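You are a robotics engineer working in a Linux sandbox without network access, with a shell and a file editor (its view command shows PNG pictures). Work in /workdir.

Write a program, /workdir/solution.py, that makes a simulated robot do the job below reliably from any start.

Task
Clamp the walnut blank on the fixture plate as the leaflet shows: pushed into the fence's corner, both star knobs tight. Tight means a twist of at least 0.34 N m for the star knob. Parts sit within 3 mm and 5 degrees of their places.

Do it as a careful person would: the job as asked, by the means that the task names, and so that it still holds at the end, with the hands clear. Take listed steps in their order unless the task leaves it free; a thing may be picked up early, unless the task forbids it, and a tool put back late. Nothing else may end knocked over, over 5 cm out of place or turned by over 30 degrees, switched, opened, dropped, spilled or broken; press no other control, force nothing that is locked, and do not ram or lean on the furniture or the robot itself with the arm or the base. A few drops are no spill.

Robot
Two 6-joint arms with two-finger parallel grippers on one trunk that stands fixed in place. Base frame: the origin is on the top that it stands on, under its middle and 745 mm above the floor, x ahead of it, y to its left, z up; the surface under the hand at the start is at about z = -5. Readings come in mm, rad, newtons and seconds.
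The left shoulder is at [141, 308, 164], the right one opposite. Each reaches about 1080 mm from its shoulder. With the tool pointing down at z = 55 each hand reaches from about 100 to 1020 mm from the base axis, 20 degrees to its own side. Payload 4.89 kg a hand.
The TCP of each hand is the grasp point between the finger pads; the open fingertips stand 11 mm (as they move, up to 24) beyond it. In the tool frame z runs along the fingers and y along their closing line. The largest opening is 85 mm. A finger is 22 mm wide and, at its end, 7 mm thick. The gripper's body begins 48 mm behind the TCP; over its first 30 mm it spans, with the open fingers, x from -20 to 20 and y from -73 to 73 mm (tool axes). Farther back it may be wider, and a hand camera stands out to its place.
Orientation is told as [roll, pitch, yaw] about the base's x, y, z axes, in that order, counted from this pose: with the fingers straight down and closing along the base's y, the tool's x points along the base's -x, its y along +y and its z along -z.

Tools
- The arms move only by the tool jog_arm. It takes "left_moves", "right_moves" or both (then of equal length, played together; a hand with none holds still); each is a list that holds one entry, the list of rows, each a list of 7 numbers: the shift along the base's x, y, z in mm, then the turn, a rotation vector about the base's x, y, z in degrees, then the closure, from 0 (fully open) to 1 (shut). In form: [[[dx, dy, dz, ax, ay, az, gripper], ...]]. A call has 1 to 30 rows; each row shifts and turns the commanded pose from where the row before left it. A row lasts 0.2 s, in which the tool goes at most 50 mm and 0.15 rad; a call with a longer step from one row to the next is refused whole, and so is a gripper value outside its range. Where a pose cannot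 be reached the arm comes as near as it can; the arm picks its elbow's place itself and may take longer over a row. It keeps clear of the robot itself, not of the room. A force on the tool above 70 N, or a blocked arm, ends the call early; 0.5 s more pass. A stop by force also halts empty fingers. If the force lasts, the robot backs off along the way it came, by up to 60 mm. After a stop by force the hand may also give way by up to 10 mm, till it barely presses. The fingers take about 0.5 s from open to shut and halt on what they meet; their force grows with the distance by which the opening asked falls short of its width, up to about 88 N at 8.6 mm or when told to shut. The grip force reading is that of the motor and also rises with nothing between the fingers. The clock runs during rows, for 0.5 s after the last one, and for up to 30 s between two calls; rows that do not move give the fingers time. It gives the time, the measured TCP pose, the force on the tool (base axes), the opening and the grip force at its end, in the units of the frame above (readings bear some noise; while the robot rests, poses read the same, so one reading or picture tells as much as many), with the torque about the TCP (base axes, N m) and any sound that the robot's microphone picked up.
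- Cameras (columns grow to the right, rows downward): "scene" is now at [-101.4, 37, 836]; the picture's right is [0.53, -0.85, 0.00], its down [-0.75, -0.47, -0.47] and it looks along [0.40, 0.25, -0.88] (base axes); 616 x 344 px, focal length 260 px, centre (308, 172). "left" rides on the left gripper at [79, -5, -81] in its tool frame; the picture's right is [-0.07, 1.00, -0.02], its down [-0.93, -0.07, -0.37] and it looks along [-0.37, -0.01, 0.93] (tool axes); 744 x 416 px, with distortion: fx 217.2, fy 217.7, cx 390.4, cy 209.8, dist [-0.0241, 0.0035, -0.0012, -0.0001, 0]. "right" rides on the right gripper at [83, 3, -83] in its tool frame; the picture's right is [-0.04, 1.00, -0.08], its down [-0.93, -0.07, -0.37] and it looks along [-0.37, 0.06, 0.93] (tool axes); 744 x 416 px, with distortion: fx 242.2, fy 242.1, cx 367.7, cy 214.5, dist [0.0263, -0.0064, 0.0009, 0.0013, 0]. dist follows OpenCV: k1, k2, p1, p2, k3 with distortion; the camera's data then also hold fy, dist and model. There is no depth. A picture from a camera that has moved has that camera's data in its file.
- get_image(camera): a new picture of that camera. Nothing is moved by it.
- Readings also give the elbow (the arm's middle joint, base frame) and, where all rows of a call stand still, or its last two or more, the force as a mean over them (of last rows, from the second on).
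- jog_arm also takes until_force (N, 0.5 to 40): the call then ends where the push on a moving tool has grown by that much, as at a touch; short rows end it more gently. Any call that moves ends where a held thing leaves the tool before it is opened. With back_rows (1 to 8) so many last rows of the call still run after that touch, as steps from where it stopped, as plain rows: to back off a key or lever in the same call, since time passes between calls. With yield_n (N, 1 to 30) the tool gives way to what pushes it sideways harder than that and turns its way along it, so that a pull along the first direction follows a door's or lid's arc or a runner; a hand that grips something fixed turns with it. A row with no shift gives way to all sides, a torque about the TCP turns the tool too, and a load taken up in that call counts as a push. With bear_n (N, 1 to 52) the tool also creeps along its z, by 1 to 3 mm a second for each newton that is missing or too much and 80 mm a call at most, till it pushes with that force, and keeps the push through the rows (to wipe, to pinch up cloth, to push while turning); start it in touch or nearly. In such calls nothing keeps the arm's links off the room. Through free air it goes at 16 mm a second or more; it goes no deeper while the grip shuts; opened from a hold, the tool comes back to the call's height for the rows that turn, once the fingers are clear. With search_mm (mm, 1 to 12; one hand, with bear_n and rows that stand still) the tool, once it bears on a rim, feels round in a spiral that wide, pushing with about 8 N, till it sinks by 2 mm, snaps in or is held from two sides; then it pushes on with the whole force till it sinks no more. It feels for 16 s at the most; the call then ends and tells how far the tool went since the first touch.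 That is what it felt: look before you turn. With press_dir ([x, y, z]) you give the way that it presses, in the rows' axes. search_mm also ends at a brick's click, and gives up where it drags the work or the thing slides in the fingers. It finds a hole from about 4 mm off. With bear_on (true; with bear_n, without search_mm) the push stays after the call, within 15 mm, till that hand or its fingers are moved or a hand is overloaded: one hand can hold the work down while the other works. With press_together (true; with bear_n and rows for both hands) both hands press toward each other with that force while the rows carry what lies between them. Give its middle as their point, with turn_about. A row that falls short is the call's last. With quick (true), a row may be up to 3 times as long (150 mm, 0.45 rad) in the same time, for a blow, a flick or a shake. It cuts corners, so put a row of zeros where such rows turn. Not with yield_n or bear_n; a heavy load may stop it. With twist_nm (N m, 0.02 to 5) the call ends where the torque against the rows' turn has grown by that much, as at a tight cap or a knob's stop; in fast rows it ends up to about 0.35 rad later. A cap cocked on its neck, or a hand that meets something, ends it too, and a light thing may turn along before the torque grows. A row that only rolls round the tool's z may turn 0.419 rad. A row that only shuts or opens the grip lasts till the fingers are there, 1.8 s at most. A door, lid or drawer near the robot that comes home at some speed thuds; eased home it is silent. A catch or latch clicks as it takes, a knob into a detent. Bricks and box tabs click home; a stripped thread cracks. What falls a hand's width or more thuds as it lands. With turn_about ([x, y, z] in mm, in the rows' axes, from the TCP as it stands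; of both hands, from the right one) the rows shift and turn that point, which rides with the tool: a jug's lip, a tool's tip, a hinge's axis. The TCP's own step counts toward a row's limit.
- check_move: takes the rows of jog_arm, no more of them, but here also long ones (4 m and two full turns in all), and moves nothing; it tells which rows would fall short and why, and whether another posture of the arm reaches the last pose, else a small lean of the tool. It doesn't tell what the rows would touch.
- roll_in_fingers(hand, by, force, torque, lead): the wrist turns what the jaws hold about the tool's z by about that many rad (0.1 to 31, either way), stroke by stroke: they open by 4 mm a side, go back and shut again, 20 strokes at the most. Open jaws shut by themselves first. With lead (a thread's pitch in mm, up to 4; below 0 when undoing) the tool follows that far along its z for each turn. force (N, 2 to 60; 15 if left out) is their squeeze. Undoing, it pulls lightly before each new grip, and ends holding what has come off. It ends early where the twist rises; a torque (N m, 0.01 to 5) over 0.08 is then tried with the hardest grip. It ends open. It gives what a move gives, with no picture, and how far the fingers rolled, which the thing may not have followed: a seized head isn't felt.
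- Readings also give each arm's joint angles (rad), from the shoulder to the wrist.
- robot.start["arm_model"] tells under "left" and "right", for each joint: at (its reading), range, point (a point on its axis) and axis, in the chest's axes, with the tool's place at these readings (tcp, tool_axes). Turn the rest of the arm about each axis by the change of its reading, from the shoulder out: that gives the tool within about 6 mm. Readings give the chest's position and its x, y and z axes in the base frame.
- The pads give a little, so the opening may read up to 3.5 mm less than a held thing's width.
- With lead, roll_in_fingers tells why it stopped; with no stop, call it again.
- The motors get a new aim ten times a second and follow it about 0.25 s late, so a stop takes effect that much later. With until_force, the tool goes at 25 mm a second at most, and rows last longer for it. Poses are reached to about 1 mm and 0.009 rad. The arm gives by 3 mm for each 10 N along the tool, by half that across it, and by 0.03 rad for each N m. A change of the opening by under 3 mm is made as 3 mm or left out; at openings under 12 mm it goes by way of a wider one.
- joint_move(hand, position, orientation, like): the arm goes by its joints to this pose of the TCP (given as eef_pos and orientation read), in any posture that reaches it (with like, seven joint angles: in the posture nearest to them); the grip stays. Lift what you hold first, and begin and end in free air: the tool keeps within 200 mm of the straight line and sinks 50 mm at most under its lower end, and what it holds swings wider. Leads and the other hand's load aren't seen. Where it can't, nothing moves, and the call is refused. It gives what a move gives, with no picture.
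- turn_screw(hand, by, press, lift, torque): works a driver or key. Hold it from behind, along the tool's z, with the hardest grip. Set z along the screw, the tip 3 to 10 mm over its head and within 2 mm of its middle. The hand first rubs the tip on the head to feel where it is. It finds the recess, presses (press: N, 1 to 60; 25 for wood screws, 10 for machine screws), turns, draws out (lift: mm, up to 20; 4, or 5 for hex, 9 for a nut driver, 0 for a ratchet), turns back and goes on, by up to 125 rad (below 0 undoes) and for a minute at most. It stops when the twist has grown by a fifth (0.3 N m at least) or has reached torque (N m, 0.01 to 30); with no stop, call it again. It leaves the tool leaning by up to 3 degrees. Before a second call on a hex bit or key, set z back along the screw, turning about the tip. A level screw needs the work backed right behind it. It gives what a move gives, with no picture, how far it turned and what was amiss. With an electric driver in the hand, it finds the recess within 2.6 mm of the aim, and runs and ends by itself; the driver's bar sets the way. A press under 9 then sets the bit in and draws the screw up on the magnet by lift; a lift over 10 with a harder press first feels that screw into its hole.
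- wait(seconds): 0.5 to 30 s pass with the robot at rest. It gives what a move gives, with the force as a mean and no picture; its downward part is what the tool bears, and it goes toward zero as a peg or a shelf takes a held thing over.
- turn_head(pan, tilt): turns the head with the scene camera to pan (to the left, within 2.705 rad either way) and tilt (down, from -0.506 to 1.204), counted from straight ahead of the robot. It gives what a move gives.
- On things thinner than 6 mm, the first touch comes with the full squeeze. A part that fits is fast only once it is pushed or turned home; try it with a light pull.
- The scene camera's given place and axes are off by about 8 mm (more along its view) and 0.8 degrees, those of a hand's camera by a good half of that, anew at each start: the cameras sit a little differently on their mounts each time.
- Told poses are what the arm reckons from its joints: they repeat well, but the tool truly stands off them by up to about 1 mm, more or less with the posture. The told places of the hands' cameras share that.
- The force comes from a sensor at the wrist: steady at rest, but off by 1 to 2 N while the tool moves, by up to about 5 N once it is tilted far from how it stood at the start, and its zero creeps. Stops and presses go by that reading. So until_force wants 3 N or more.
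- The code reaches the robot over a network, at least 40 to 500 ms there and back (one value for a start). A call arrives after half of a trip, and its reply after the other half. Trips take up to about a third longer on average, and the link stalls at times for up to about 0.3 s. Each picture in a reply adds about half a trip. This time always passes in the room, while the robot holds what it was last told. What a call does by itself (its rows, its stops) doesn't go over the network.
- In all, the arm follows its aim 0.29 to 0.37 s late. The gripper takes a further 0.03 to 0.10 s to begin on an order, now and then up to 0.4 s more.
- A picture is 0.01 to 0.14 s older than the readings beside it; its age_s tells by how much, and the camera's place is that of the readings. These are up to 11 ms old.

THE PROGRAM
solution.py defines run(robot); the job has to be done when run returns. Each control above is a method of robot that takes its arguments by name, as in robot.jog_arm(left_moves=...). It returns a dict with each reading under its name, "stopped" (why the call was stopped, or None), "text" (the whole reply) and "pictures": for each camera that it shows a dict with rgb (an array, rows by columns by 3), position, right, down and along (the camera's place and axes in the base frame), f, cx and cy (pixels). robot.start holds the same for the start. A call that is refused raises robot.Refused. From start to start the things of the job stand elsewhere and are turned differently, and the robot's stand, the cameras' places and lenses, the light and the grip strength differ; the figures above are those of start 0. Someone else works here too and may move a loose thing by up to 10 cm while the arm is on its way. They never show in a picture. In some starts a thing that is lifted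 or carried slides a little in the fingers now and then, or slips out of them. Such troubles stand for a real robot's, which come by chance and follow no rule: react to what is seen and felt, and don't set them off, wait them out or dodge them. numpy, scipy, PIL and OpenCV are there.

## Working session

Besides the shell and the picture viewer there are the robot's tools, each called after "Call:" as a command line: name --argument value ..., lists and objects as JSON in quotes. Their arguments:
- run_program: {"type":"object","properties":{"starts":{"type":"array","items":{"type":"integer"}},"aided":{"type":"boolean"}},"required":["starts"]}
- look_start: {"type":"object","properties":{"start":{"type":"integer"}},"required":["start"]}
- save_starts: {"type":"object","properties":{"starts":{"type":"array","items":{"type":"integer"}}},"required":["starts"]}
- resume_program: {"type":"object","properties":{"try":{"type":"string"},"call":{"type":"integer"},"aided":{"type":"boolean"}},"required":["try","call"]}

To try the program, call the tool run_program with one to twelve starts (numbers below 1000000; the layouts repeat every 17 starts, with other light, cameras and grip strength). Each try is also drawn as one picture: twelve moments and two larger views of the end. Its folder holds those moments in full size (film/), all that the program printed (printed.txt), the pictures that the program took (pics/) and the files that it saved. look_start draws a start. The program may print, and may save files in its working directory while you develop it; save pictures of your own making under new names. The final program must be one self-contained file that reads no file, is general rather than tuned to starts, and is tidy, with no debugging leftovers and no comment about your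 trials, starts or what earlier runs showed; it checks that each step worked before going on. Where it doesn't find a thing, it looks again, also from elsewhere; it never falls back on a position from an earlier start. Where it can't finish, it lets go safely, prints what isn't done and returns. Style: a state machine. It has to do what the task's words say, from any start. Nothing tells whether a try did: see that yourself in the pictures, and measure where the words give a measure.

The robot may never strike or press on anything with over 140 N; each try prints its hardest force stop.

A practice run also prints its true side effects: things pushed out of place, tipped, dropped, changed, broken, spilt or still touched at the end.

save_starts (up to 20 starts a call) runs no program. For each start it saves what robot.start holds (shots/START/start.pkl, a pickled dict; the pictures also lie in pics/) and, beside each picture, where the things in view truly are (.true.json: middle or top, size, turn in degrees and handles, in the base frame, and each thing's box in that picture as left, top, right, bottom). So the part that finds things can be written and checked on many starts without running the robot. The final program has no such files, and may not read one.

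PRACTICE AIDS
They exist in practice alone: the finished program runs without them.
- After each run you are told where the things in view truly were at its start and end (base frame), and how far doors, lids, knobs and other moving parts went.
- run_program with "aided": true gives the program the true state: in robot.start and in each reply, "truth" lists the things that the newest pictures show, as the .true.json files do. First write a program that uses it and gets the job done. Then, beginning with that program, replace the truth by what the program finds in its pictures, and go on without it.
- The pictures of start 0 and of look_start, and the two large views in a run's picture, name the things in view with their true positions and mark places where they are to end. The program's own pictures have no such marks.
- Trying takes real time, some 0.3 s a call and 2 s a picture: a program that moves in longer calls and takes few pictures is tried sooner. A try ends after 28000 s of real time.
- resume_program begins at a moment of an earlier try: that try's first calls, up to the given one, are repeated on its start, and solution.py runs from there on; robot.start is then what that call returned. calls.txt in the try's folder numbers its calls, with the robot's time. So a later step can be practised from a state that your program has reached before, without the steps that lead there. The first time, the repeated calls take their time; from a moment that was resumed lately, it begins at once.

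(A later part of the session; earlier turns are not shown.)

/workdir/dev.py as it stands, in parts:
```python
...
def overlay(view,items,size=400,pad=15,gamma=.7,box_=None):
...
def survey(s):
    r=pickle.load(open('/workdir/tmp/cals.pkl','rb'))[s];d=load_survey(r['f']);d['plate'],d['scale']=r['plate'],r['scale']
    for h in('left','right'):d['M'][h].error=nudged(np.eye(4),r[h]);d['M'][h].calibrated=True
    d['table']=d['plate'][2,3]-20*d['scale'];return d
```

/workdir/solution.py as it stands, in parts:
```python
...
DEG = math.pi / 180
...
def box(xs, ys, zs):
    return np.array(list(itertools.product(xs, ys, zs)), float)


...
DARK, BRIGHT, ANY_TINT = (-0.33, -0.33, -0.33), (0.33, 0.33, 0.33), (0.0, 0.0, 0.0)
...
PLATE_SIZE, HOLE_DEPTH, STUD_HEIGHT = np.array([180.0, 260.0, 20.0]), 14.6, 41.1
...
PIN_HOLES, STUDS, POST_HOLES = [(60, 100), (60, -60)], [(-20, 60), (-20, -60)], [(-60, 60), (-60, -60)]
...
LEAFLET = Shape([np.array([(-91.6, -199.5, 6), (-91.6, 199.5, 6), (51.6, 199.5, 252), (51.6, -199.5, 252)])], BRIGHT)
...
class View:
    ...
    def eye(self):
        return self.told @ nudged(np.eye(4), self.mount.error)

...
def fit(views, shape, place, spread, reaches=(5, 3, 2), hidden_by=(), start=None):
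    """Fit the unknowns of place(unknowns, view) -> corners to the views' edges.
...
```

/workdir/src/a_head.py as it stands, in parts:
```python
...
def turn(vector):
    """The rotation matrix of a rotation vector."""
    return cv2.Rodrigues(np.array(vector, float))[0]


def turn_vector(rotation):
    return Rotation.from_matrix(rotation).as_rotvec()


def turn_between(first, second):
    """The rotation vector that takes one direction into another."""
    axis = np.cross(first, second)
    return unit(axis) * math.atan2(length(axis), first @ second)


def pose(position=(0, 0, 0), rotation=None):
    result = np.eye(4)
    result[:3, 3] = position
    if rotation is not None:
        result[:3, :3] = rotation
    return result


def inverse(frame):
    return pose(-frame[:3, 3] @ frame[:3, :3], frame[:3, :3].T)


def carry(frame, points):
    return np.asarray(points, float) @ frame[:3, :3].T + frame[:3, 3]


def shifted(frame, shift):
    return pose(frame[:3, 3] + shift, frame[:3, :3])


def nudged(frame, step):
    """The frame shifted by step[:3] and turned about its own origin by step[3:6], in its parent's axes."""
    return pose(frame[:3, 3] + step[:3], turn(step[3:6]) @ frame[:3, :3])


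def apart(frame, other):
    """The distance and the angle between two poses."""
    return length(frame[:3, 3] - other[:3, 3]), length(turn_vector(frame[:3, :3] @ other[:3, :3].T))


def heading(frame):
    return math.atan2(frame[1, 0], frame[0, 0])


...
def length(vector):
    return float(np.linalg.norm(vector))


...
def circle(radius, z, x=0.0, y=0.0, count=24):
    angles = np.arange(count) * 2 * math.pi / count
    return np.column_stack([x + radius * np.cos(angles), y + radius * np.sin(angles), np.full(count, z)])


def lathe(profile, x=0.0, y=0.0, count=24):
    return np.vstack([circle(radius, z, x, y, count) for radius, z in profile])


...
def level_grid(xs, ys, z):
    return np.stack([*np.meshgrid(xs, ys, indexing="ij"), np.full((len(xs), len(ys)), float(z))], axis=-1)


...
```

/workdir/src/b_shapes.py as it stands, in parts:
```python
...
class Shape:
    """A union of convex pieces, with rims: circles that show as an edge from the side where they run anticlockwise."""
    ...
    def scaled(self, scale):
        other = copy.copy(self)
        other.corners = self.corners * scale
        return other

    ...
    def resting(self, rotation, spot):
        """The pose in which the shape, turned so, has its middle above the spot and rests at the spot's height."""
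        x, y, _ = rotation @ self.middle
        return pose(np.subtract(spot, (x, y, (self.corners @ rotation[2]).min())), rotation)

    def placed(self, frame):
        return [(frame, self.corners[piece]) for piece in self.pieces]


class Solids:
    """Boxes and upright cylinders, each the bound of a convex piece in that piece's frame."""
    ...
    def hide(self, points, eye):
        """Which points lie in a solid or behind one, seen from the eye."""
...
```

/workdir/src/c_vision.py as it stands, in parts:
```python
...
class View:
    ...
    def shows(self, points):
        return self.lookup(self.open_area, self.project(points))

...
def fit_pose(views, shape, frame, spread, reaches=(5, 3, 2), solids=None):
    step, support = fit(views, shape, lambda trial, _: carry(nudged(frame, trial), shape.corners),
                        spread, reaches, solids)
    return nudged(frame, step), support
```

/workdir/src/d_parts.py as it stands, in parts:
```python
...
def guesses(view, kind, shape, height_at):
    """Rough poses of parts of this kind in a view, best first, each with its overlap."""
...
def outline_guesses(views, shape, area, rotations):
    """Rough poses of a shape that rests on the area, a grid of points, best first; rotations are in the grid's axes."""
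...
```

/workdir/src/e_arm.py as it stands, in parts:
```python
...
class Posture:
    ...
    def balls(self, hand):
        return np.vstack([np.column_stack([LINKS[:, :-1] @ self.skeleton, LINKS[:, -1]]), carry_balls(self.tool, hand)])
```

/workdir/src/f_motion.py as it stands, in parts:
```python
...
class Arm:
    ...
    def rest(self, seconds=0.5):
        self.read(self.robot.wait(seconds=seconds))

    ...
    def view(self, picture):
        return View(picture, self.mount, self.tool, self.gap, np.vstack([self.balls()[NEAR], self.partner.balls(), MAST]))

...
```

```bash
cd /workdir && cat > src/e_bench.py <<'E'

# ---------------------------------------------------------------- what is known about the bench

KIT = {"blank": 1, "fence": 1, "knob": 2, "arm": 2, "post": 2, "pin": 2, "washer": 2}
OUTLINE_YAWS = {"blank": range(0, 180, 3), "knob": range(0, 72, 9), "washer": [0]}
WORK_AREA = box((-370, 420), (-560, 505), (0, 0))  # In the plate's frame. The arms keep off its far and left borders.
WELL_SUPPORTED = 0.55


class Part:
    """A part at a pose, with the share of its outline that the pictures support."""

    def __init__(self, kind, shape, frame, support=1.0):
        self.kind, self.shape, self.frame, self.support = kind, shape, frame, support

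    @property
    def middle(self):
        return carry(self.frame, self.shape.middle)

    @property
    def upright(self):
        return self.frame[2, 2] > 0.97

    @property
    def merit(self):
        return self.support - 0.12 * (not self.upright)


class Bench:
    """The plate, the parts and the things around them.

    A travelling hand keeps above `deck`, and all links keep off the solids in `tall`.
    """

    def __init__(self):
        self.plate = self.scale = self.table = self.shapes = self.deck = self.tall = None
        self.leaflet = None
        self.views, self.stands, self.loose, self.fitted, self.bumps = [], [], [], [], []

    def keep_within(self, balls):
        """Until the plate is found, the arms stay high and no farther out than these balls."""
        far, left, _ = (balls[:, :3] + balls[:, 3:]).max(axis=0) + 20
        wide = (-2000, 2000)
        self.deck = 290.0
        self.tall = Solids([(np.eye(4), box((far, 2000), wide, wide)), (np.eye(4), box(wide, (left, 2000), wide))])

    def set_plate(self, plate, scale):
        self.plate, self.scale = plate, scale
        self.table = plate[2, 3] - PLATE_SIZE[2] * scale
        self.shapes = {kind: shape.scaled(scale) for kind, shape in SHAPES.items()}
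        self.deck = self.table + 95 * scale
        self.tall = Solids(self.tall_pieces())

    def tall_pieces(self):
        """The borders of the work area, the leaflet, and a slope where leaflets may stand unseen."""
        foot = shifted(self.plate, Z * (self.table - self.plate[2, 3]))
        (far, left, _), wide = WORK_AREA.max(axis=0), (-2000, 2000)
        unseen = (-2000, 340 if self.leaflet is None else -480)
        pieces = [(foot, box((far, 2000), wide, wide)), (foot, box(wide, (left, 2000), wide)),
                  (foot @ pose((180, 0, 0), turn(Y * 30 * DEG)), box((0, 200), unseen, (0, 335)))]
        if self.leaflet is not None:
            front, _, ridge, _ = self.leaflet.shape.corners
            for base in (front * (1, 0, 1), front * (-1, 0, 1)):
                rise = ridge * (1, 0, 1) - base
                sheet = box((-3, 3), (-ridge[1] - 2, ridge[1] + 2), (-8, length(rise) + 3))
                pieces.append((self.leaflet.frame @ pose(base, turn(turn_between(Z, rise))), sheet))
        return pieces

    def tops(self):
        """The boxes on which a part may rest."""
        plate = box((-0.5, 0.5), (-0.5, 0.5), (-1, 0)) * PLATE_SIZE * self.scale
        broad = self.stands + [part for part in self.fitted if part.kind in ("fence", "blank")]
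        return [(self.plate, plate)] + [piece for part in broad for piece in part.shape.placed(part.frame)]

    def solids(self, without=()):
        studs = [(self.plate, lathe([(3.9, 0), (3.9, STUD_HEIGHT)], *stud) * self.scale) for stud in STUDS]
        parts = [part for part in self.stands + self.loose + self.fitted if part not in without]
        return Solids(self.tall_pieces() + self.tops()[:1] + studs
                      + [piece for part in parts for piece in part.shape.placed(part.frame)])

    def height_at(self, point):
        heights = [self.table]
        for frame, piece in self.tops():
            local = carry(inverse(frame), point)
            if np.all((piece.min(axis=0) < local)[:2] & (local < piece.max(axis=0))[:2]):
                heights.append(carry(frame, (*local[:2], piece[:, 2].max()))[2])
        return max(heights)

    def areas(self, around=None, within=math.inf):
        """Grids of points on the table and on the tops."""
        table = pose((*self.plate[:2, 3], self.table), turn(Z * heading(self.plate)))
        for frame, piece in [(table, WORK_AREA)] + self.tops():
            centre = np.zeros(3) if around is None else carry(inverse(frame), around)
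            low, high = np.maximum(piece.min(axis=0) - 14, centre - within), np.minimum(piece.max(axis=0) + 14, centre + within)
            if np.all((high - low)[:2] > 30):
                yield carry(frame, level_grid(*(np.arange(low[i], high[i], 2.0) for i in (0, 1)), piece[:, 2].max()))

    def best_views(self, views, point, solids, most=4):
        showing = [view for view in views if view.shows(point) and not solids.hide(point[None], view.eye[:3, 3])[0]]
        return sorted(showing, key=lambda view: length(view.eye[:3, 3] - point))[:most]

    def confirm(self, kind, shape, frames, views, solids, spread=ON_ITS_SUPPORT):
        """The parts that the views support at or near these rough poses, best first."""
        tried, parts = [], []
        for frame in frames:
            part = Part(kind, shape, frame)
            if any(length(part.middle - old.middle) < 6 and apart(frame, old.frame)[1] < 0.2 for old in tried):
                continue
            tried.append(part)
            showing = self.best_views(views, part.middle, solids)
            if showing:
                parts.append(Part(kind, shape, *fit_pose(showing, shape, frame, spread, (4, 3, 2), solids)))
        found, width = [], np.sort(np.ptp(shape.corners, axis=0))[1]
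        for part in sorted(parts, key=lambda part: -part.merit):
            if part.merit > WELL_SUPPORTED and all(length(part.middle - other.middle) > max(0.9 * width, 18) for other in found):
                found.append(part)
        return found

    def search(self, kind, views, around=None, within=math.inf):
        """The parts of a kind that the views show, other than those already known, best first."""
        shape, frames = self.shapes[kind], []
        if any(shape.tint):
            rough = sorted((guess for view in views for guess in guesses(view, kind, shape, self.height_at)),
                           key=itemgetter(0), reverse=True)
            frames += [frame for _, frame in rough if around is None or length(frame[:3, 3] - around) < within][:60]
        if kind in OUTLINE_YAWS:
            rotations = [turn(Z * yaw * DEG) for yaw in OUTLINE_YAWS[kind]]
            frames += [frame for area in self.areas(around, within) for _, frame in outline_guesses(views, shape, area, rotations)]
        return self.confirm(kind, shape, frames, views, self.solids())

    def find_stands(self):
        """The rack and the block, which are screwed down square to the plate."""
        self.stands = []
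        for kind, shape in (("rack", RACK), ("block", BLOCK.scaled(self.scale))):
            frames = [frame for _, frame in outline_guesses(self.views, shape, next(self.areas()), [np.eye(3)])]
            self.stands += self.confirm(kind, shape, frames, self.views, self.solids())[:1]

    def find_leaflet(self):
        """Fit the leaflet's place and size, starting from several places behind the plate."""
        def attempt(aside):
            frame = self.plate @ pose((305, aside, self.table - self.plate[2, 3]))
            sheet = carry(frame, LEAFLET.corners)
            rim = np.linspace(sheet, np.roll(sheet, 1, axis=0), 9)
            views = sorted(self.views, key=lambda view: -view.shows(rim).sum())[:5]
            step, support = fit(views, LEAFLET, lambda trial, _: carry(nudged(frame, trial), LEAFLET.corners * (1.06 + trial[6])),
                                [20, 30, 0, 0, 0, 0.1, 0.08], (25, 18, 12, 6, 3, 2))
            return Part("leaflet", LEAFLET.scaled(1.06 + step[6]), nudged(frame, step), support)

        leaflet = max(map(attempt, range(-100, 101, 40)), key=lambda part: part.support)
        if leaflet.support > 0.35:
            self.leaflet = leaflet
            self.tall = Solids(self.tall_pieces())

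E
cat > tmp/det.py <<'E'
from dev import *
starts=list(map(int,sys.argv[1:])) or range(17)
for s in starts:
    d=survey(s);b=Bench();b.set_plate(d['plate'],d['scale']);P=inverse(b.plate)
    b.views=[v for v in d['V'] if v.hand=='left' and v.tag!='start']
    t0=time.time();b.find_leaflet();T=[t for t in d['T'] if t['name']=='fixture leaflet'][0]
    out=['leaf none' if not b.leaflet else 'leaf %.2f %.0f %.0f'%(b.leaflet.support,length(b.leaflet.frame[:2,3]-T['centre'][:2]),np.ptp(b.leaflet.shape.corners[:,1])-T['size'][0])]
    t1=time.time();b.find_stands();out+=['%s %.2f %s'%(p.kind,p.support,carry(P,p.middle)[:2].round()) for p in b.stands];t2=time.time()
    for k in KIT:
        F=b.search(k,b.views);T=[t['centre'] for t in d['T'] if t['name'].endswith(k)]
        out.append(k+' '+' '.join('%s%.2f%s'%('*' if min(length(p.middle-t) for t in T)<5 else '',p.merit,'' if p.upright else 'T') for p in F[:KIT[k]+2]))
        b.loose+=F[:KIT[k]]
    print(s,'t %.0f %.0f %.0f'%(t1-t0,t2-t1,time.time()-t2),' | '.join(out),flush=True)
E
(./py tmp/det.py 0 1 2 3 4 5 6 7 8 > tmp/o1.txt 2>&1 & ./py tmp/det.py 9 10 11 12 13 14 15 16 > tmp/o2.txt 2>&1; wait; cat tmp/o1.txt tmp/o2.txt)
```

```text
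0 t 1 1 18 leaf 0.94 1 0 | rack 0.87 [155.   0.] | blank *0.94 | fence *0.90 | knob *0.83 *0.75 | arm *0.92 *0.87 | post *0.93 *0.68 | pin *0.95 *0.95 | washer *0.88 *0.85 0.75 0.66
1 t 1 1 20 leaf 0.94 1 0 | rack 0.85 [155.   0.] | block 0.55 [ -48. -233.] | blank *0.94 | fence *0.87 | knob *0.83 *0.83 | arm *0.97 *0.96 0.61T 0.60T | post *0.93 *0.82 | pin *0.94 *0.92 0.76 0.74 | washer *0.93 *0.90
2 t 1 1 19 leaf 0.94 1 -0 | rack 0.84 [155.   0.] | block 0.55 [ -49. -234.] | blank *0.90 | fence *0.91 | knob *0.95 *0.81 | arm *0.92 *0.90 | post *0.94 *0.88 | pin *0.95 *0.93 0.75 | washer *0.90 *0.87 0.71
3 t 1 1 19 leaf 0.95 1 -0 | rack 0.82 [155.   0.] | blank *0.96 | fence *0.92 | knob *0.83 *0.80 | arm *0.90 *0.78 | post *0.91 *0.63 | pin *0.94 *0.73 | washer *0.82 *0.76
4 t 1 1 18 leaf 0.90 1 -1 | rack 0.83 [154.  -0.] | block 0.61 [ -49. -233.] | blank *0.95 | fence *0.97 | knob *0.85 | arm *0.97 *0.96 0.59 | post *0.93 *0.90 | pin *0.94 *0.92 | washer *0.82 *0.81 0.63
5 t 1 1 17 leaf 0.92 0 -1 | rack 0.85 [155.   0.] | blank *0.96 | fence *0.89 | knob *0.91 *0.81 | arm *0.94 *0.88 | post *0.92 *0.89 | pin *0.94 *0.86 | washer *0.77 *0.75
6 t 1 1 19 leaf 0.90 7 -11 | rack 0.82 [155.   0.] | blank *0.72 | fence *0.82 | knob *0.84 *0.84 | arm *0.83 *0.82 | post *0.88 *0.85 | pin *0.91 *0.86 | washer *0.84 *0.78 0.56
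7 t 1 1 19 leaf 0.98 1 0 | rack 0.84 [155.  -0.] | blank *0.84 | fence *0.88 | knob *0.95 *0.83 | arm *0.92 *0.91 0.71T | post *0.97 *0.86 | pin *0.89 *0.72 | washer *0.89 *0.81 0.59
8 t 1 1 21 leaf 0.98 1 0 | rack 0.87 [155.   0.] | blank *0.90 | fence *0.92 | knob *0.88 *0.88 | arm *0.97 *0.95 | post *0.93 *0.90 | pin *0.95 *0.94 | washer *0.83 *0.79
9 t 1 1 16 leaf 0.88 2 0 | rack 0.72 [155.  -0.] | blank *0.72 | fence *0.65 | knob *0.67 *0.56 | arm *0.67 *0.61 | post *0.66 *0.64 | pin *0.84 *0.60 | washer *0.78 *0.72
10 t 1 1 18 leaf 0.88 1 -1 | rack 0.84 [155.   0.] | block 0.64 [ -48. -233.] | blank *0.90 | fence *0.89 | knob *0.81 *0.77 | arm *0.95 *0.79 | post *0.90 *0.89 | pin *0.90 *0.76 | washer *0.89 *0.79
11 t 1 1 18 leaf 0.97 1 -1 | rack 0.83 [155.   0.] | blank *0.87 | fence *0.83 | knob *0.84 *0.81 | arm *0.92 *0.88 0.62 0.61T | post *0.90 *0.88 | pin *0.91 *0.91 | washer *0.85 *0.83
12 t 1 1 19 leaf 0.98 2 0 | rack 0.71 [155.   0.] | blank *0.93 | fence *0.84 | knob *0.86 *0.85 | arm *0.86 *0.83 0.58T | post *0.96 *0.91 | pin *0.91 *0.89 | washer *0.78 *0.74 0.61 0.61
13 t 1 1 20 leaf 0.97 1 -0 | rack 0.83 [155.  -0.] | blank *0.92 | fence *0.91 | knob *0.85 *0.84 | arm *0.96 *0.95 | post *0.94 *0.88 | pin *0.82 *0.79 | washer *0.89 *0.81 0.60 0.56
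14 t 1 1 19 leaf 0.95 1 1 | rack 0.71 [155.  -0.] | blank *0.92 | fence *0.74 | knob *0.89 *0.87 | arm *0.89 *0.85 0.66T | post *0.93 *0.92 | pin *0.89 *0.88 | washer *0.78 *0.73
15 t 1 1 17 leaf 0.66 1 -1 | rack 0.75 [154.   1.] | blank *0.58 | fence *0.65 | knob *0.80 *0.74 | arm *0.77 *0.66 | post *0.68 *0.57T | pin *0.77 0.69T *0.65 | washer *0.75 *0.73
16 t 1 1 19 leaf 0.94 0 -0 | rack 0.85 [155.   0.] | blank *0.91 0.60 | fence *0.94 | knob *0.91 *0.89 | arm *0.94 *0.81 | post *0.91 *0.89 | pin *0.94 *0.93 | washer *0.85 *0.76 0.60 0.58
```

```bash
cd /workdir && cat > tmp/t.py <<'E'
from dev import *
ims=[]
for s in (0,1,3,5,7,8,11,14):
    d=survey(s);P=d['plate'];V=[v for v in d['V'] if v.hand!='scene' and v.tag!='start']
    F=P@pose((-50,-233,d['table']-P[2,3]))
    mk=lambda a,b,h,p:Shape([box((-a,a),(-b,b),(0,h))],rims=[(circle(6,h,x*p,y*p),DARK) for x in(1,-1) for y in(1,-1)]+[(np.array([(a,b,h),(-a,b,h),(-a,-b,h),(a,-b,h)]),ANY_TINT)])
    V=sorted([v for v in V if v.shows(F[:3,3])],key=lambda v:length(v.eye[:3,3]-F[:3,3]))[:8]
    x0=np.array([48,48,23,26.])
    val,sup=fit(V,mk(*x0),lambda t,_:carry(nudged(F,t),mk(*(x0+t[6:])).corners),[5,5,0,0,0,.05,5,5,5,5],(4,3,2,2))
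    print(s,round(d['scale'],3),x0+val[6:],(x0+val[6:])/d['scale'],round(sup,2))
    ims.append(overlay(V[0],[(mk(*x0),carry(nudged(F,val),mk(*(x0+val[6:])).corners))],300))
d=survey(4)
for t in d['T']:
    if 'knob' in t['name']:
        V=sorted([v for v in d['V'] if v.hand=='left' and v.shows(np.array(t['centre']))],key=lambda v:length(v.eye[:3,3]-t['centre']))
        sh=SHAPES['knob'].scaled(d['scale']);F=sh.resting(turn(Z*t['yaw']*DEG),(*t['centre'][:2],d['table']))
        ims+=[overlay(v,[(sh,carry(F,sh.corners))],300) for v in V[:4]]
sheet(ims,4)
E
./py tmp/t.py
```

```text
0 0.924 [48.46 48.43 17.25 25.91] [52.45 52.4  18.67 28.04] 0.9
1 0.975 [51.15 51.22 18.22 27.31] [52.46 52.54 18.69 28.01] 0.92
3 0.937 [49.24 49.29 17.61 26.31] [52.53 52.58 18.79 28.07] 0.88
5 0.959 [50.31 50.26 18.05 26.86] [52.45 52.39 18.81 28.  ] 0.86
7 0.944 [49.38 49.55 18.02 26.44] [52.31 52.49 19.09 28.01] 0.92
8 0.956 [50.19 50.2  17.88 26.79] [52.5  52.51 18.7  28.02] 0.96
11 0.928 [48.7  48.68 17.63 25.98] [52.49 52.47 19.01 28.  ] 0.94
14 0.969 [50.9  50.73 17.86 27.11] [52.53 52.36 18.43 27.97] 0.88
```

View /workdir/tmp/a.png

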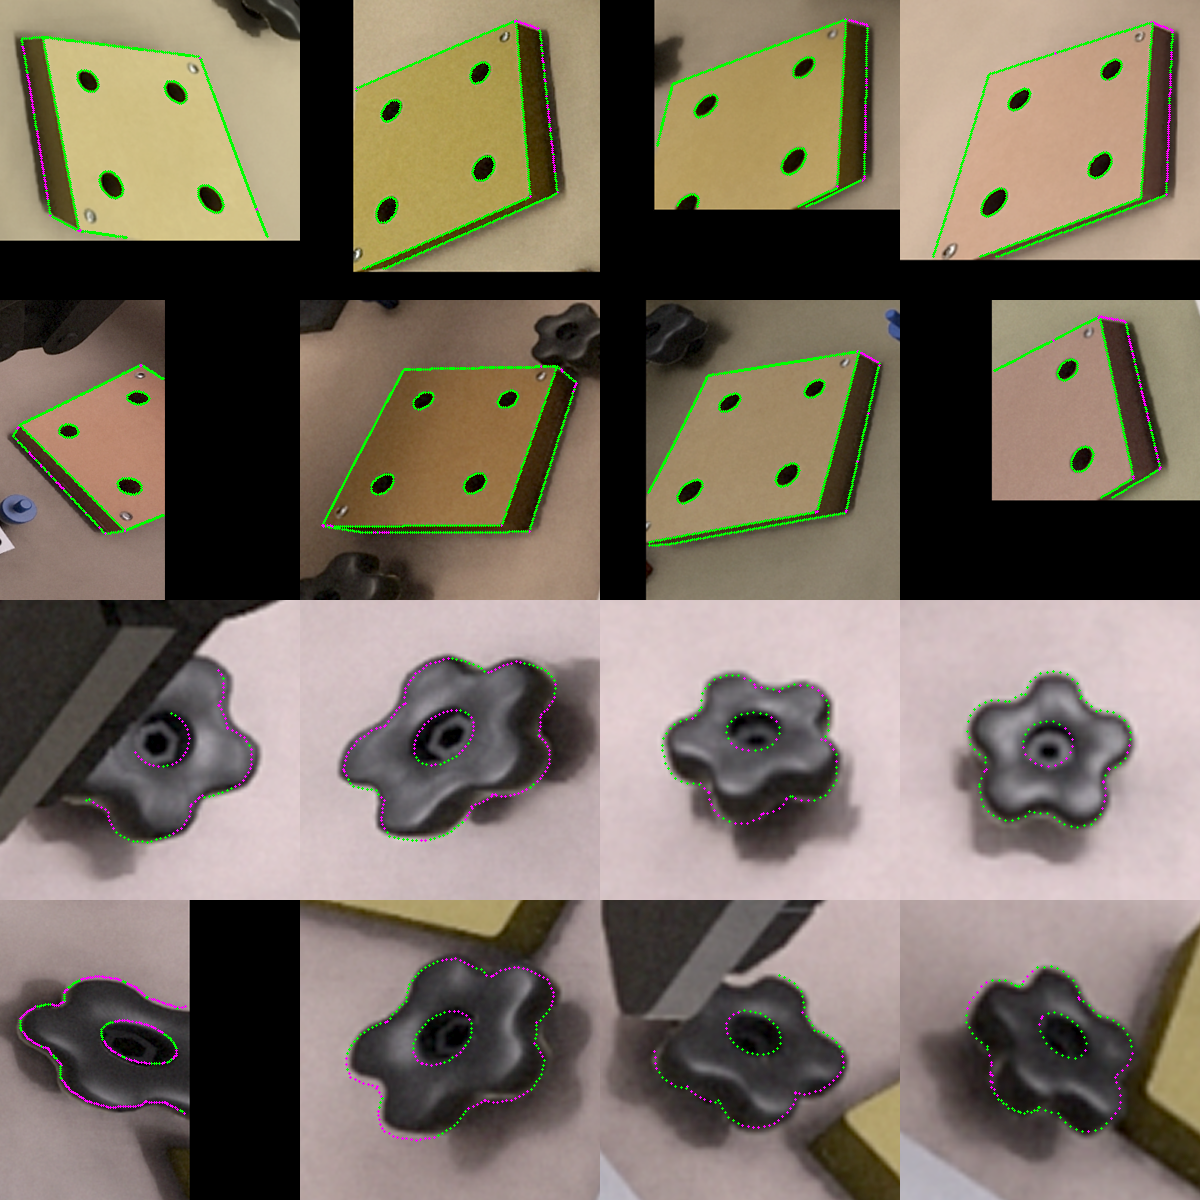

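```bash
cd /workdir && cat > tmp/t.py <<'E'
from dev import *
L=pickle.load(open('tmp/layouts.pkl','rb'));R=[]
for s,d in L.items():
    sc=d['scale'];H={'fence':12,'blank':18,'arm':10,'pin':42}
    est=[e for t in d['T'] for k,h in H.items() if t['name'].endswith(k) for e in(t['foot_top_z'][0],t['foot_top_z'][1]-h*sc,t['centre'][2]-h*sc/2)]
    tb=(max(est)+min(est))/2
    w=[t['foot_top_z'][0]-tb for t in d['T'] if 'washer' in t['name']]
    R.append((d['plate'][2,3]-tb)/sc);print(s,round(tb,2),round(np.ptp(est),2),round(R[-1],2),np.round(w,1),(turn_vector(d['plate'][:3,:3])/DEG)[:2])
print(np.mean(R),np.std(R))
E
./py tmp/t.py
```

```text
0 -5.22 0.82 19.72 [8.2 8.2] [-0.04 -0.02]
1 -0.74 0.52 20.16 [7.7 7.7] [ 0.05 -0.18]
2 -9.93 0.86 19.77 [7.9 7.9] [0.04 0.11]
3 -1.81 0.88 19.86 [7.8 7.8] [0.07 0.02]
4 -8.37 0.74 19.86 [8.4 8.4] [-0.02  0.11]
5 -9.9 0.78 19.86 [7.9 7.9] [ 0.06 -0.02]
6 -1.28 0.82 19.67 [8.3 8.3] [-0.01  0.  ]
7 -8.41 0.83 19.52 [8.4 8.4] [-0.03 -0.07]
8 -6.84 0.74 20.08 [7.8 7.8] [-0.05 -0.11]
9 -6.39 0.78 19.3 [8.4 8.4] [0.17 0.01]
10 -3.07 0.95 19.7 [8.1 8.1] [-0.02 -0.01]
11 -2.92 0.87 20.0 [7.9 7.9] [0.09 0.02]
12 -4.1 0.84 19.63 [8.1 8.1] [-0.09 -0.07]
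13 -5.85 0.92 19.84 [7.8 7.8] [0.02 0.05]
14 -5.16 0.94 20.24 [8.2 8.2] [-0.03  0.01]
15 -8.62 0.75 19.52 [7.6 7.6] [-0.11  0.04]
16 -5.71 0.86 20.19 [7.7 7.7] [ 0.01 -0.03]
19.81902174908732 0.2504979984939286
```

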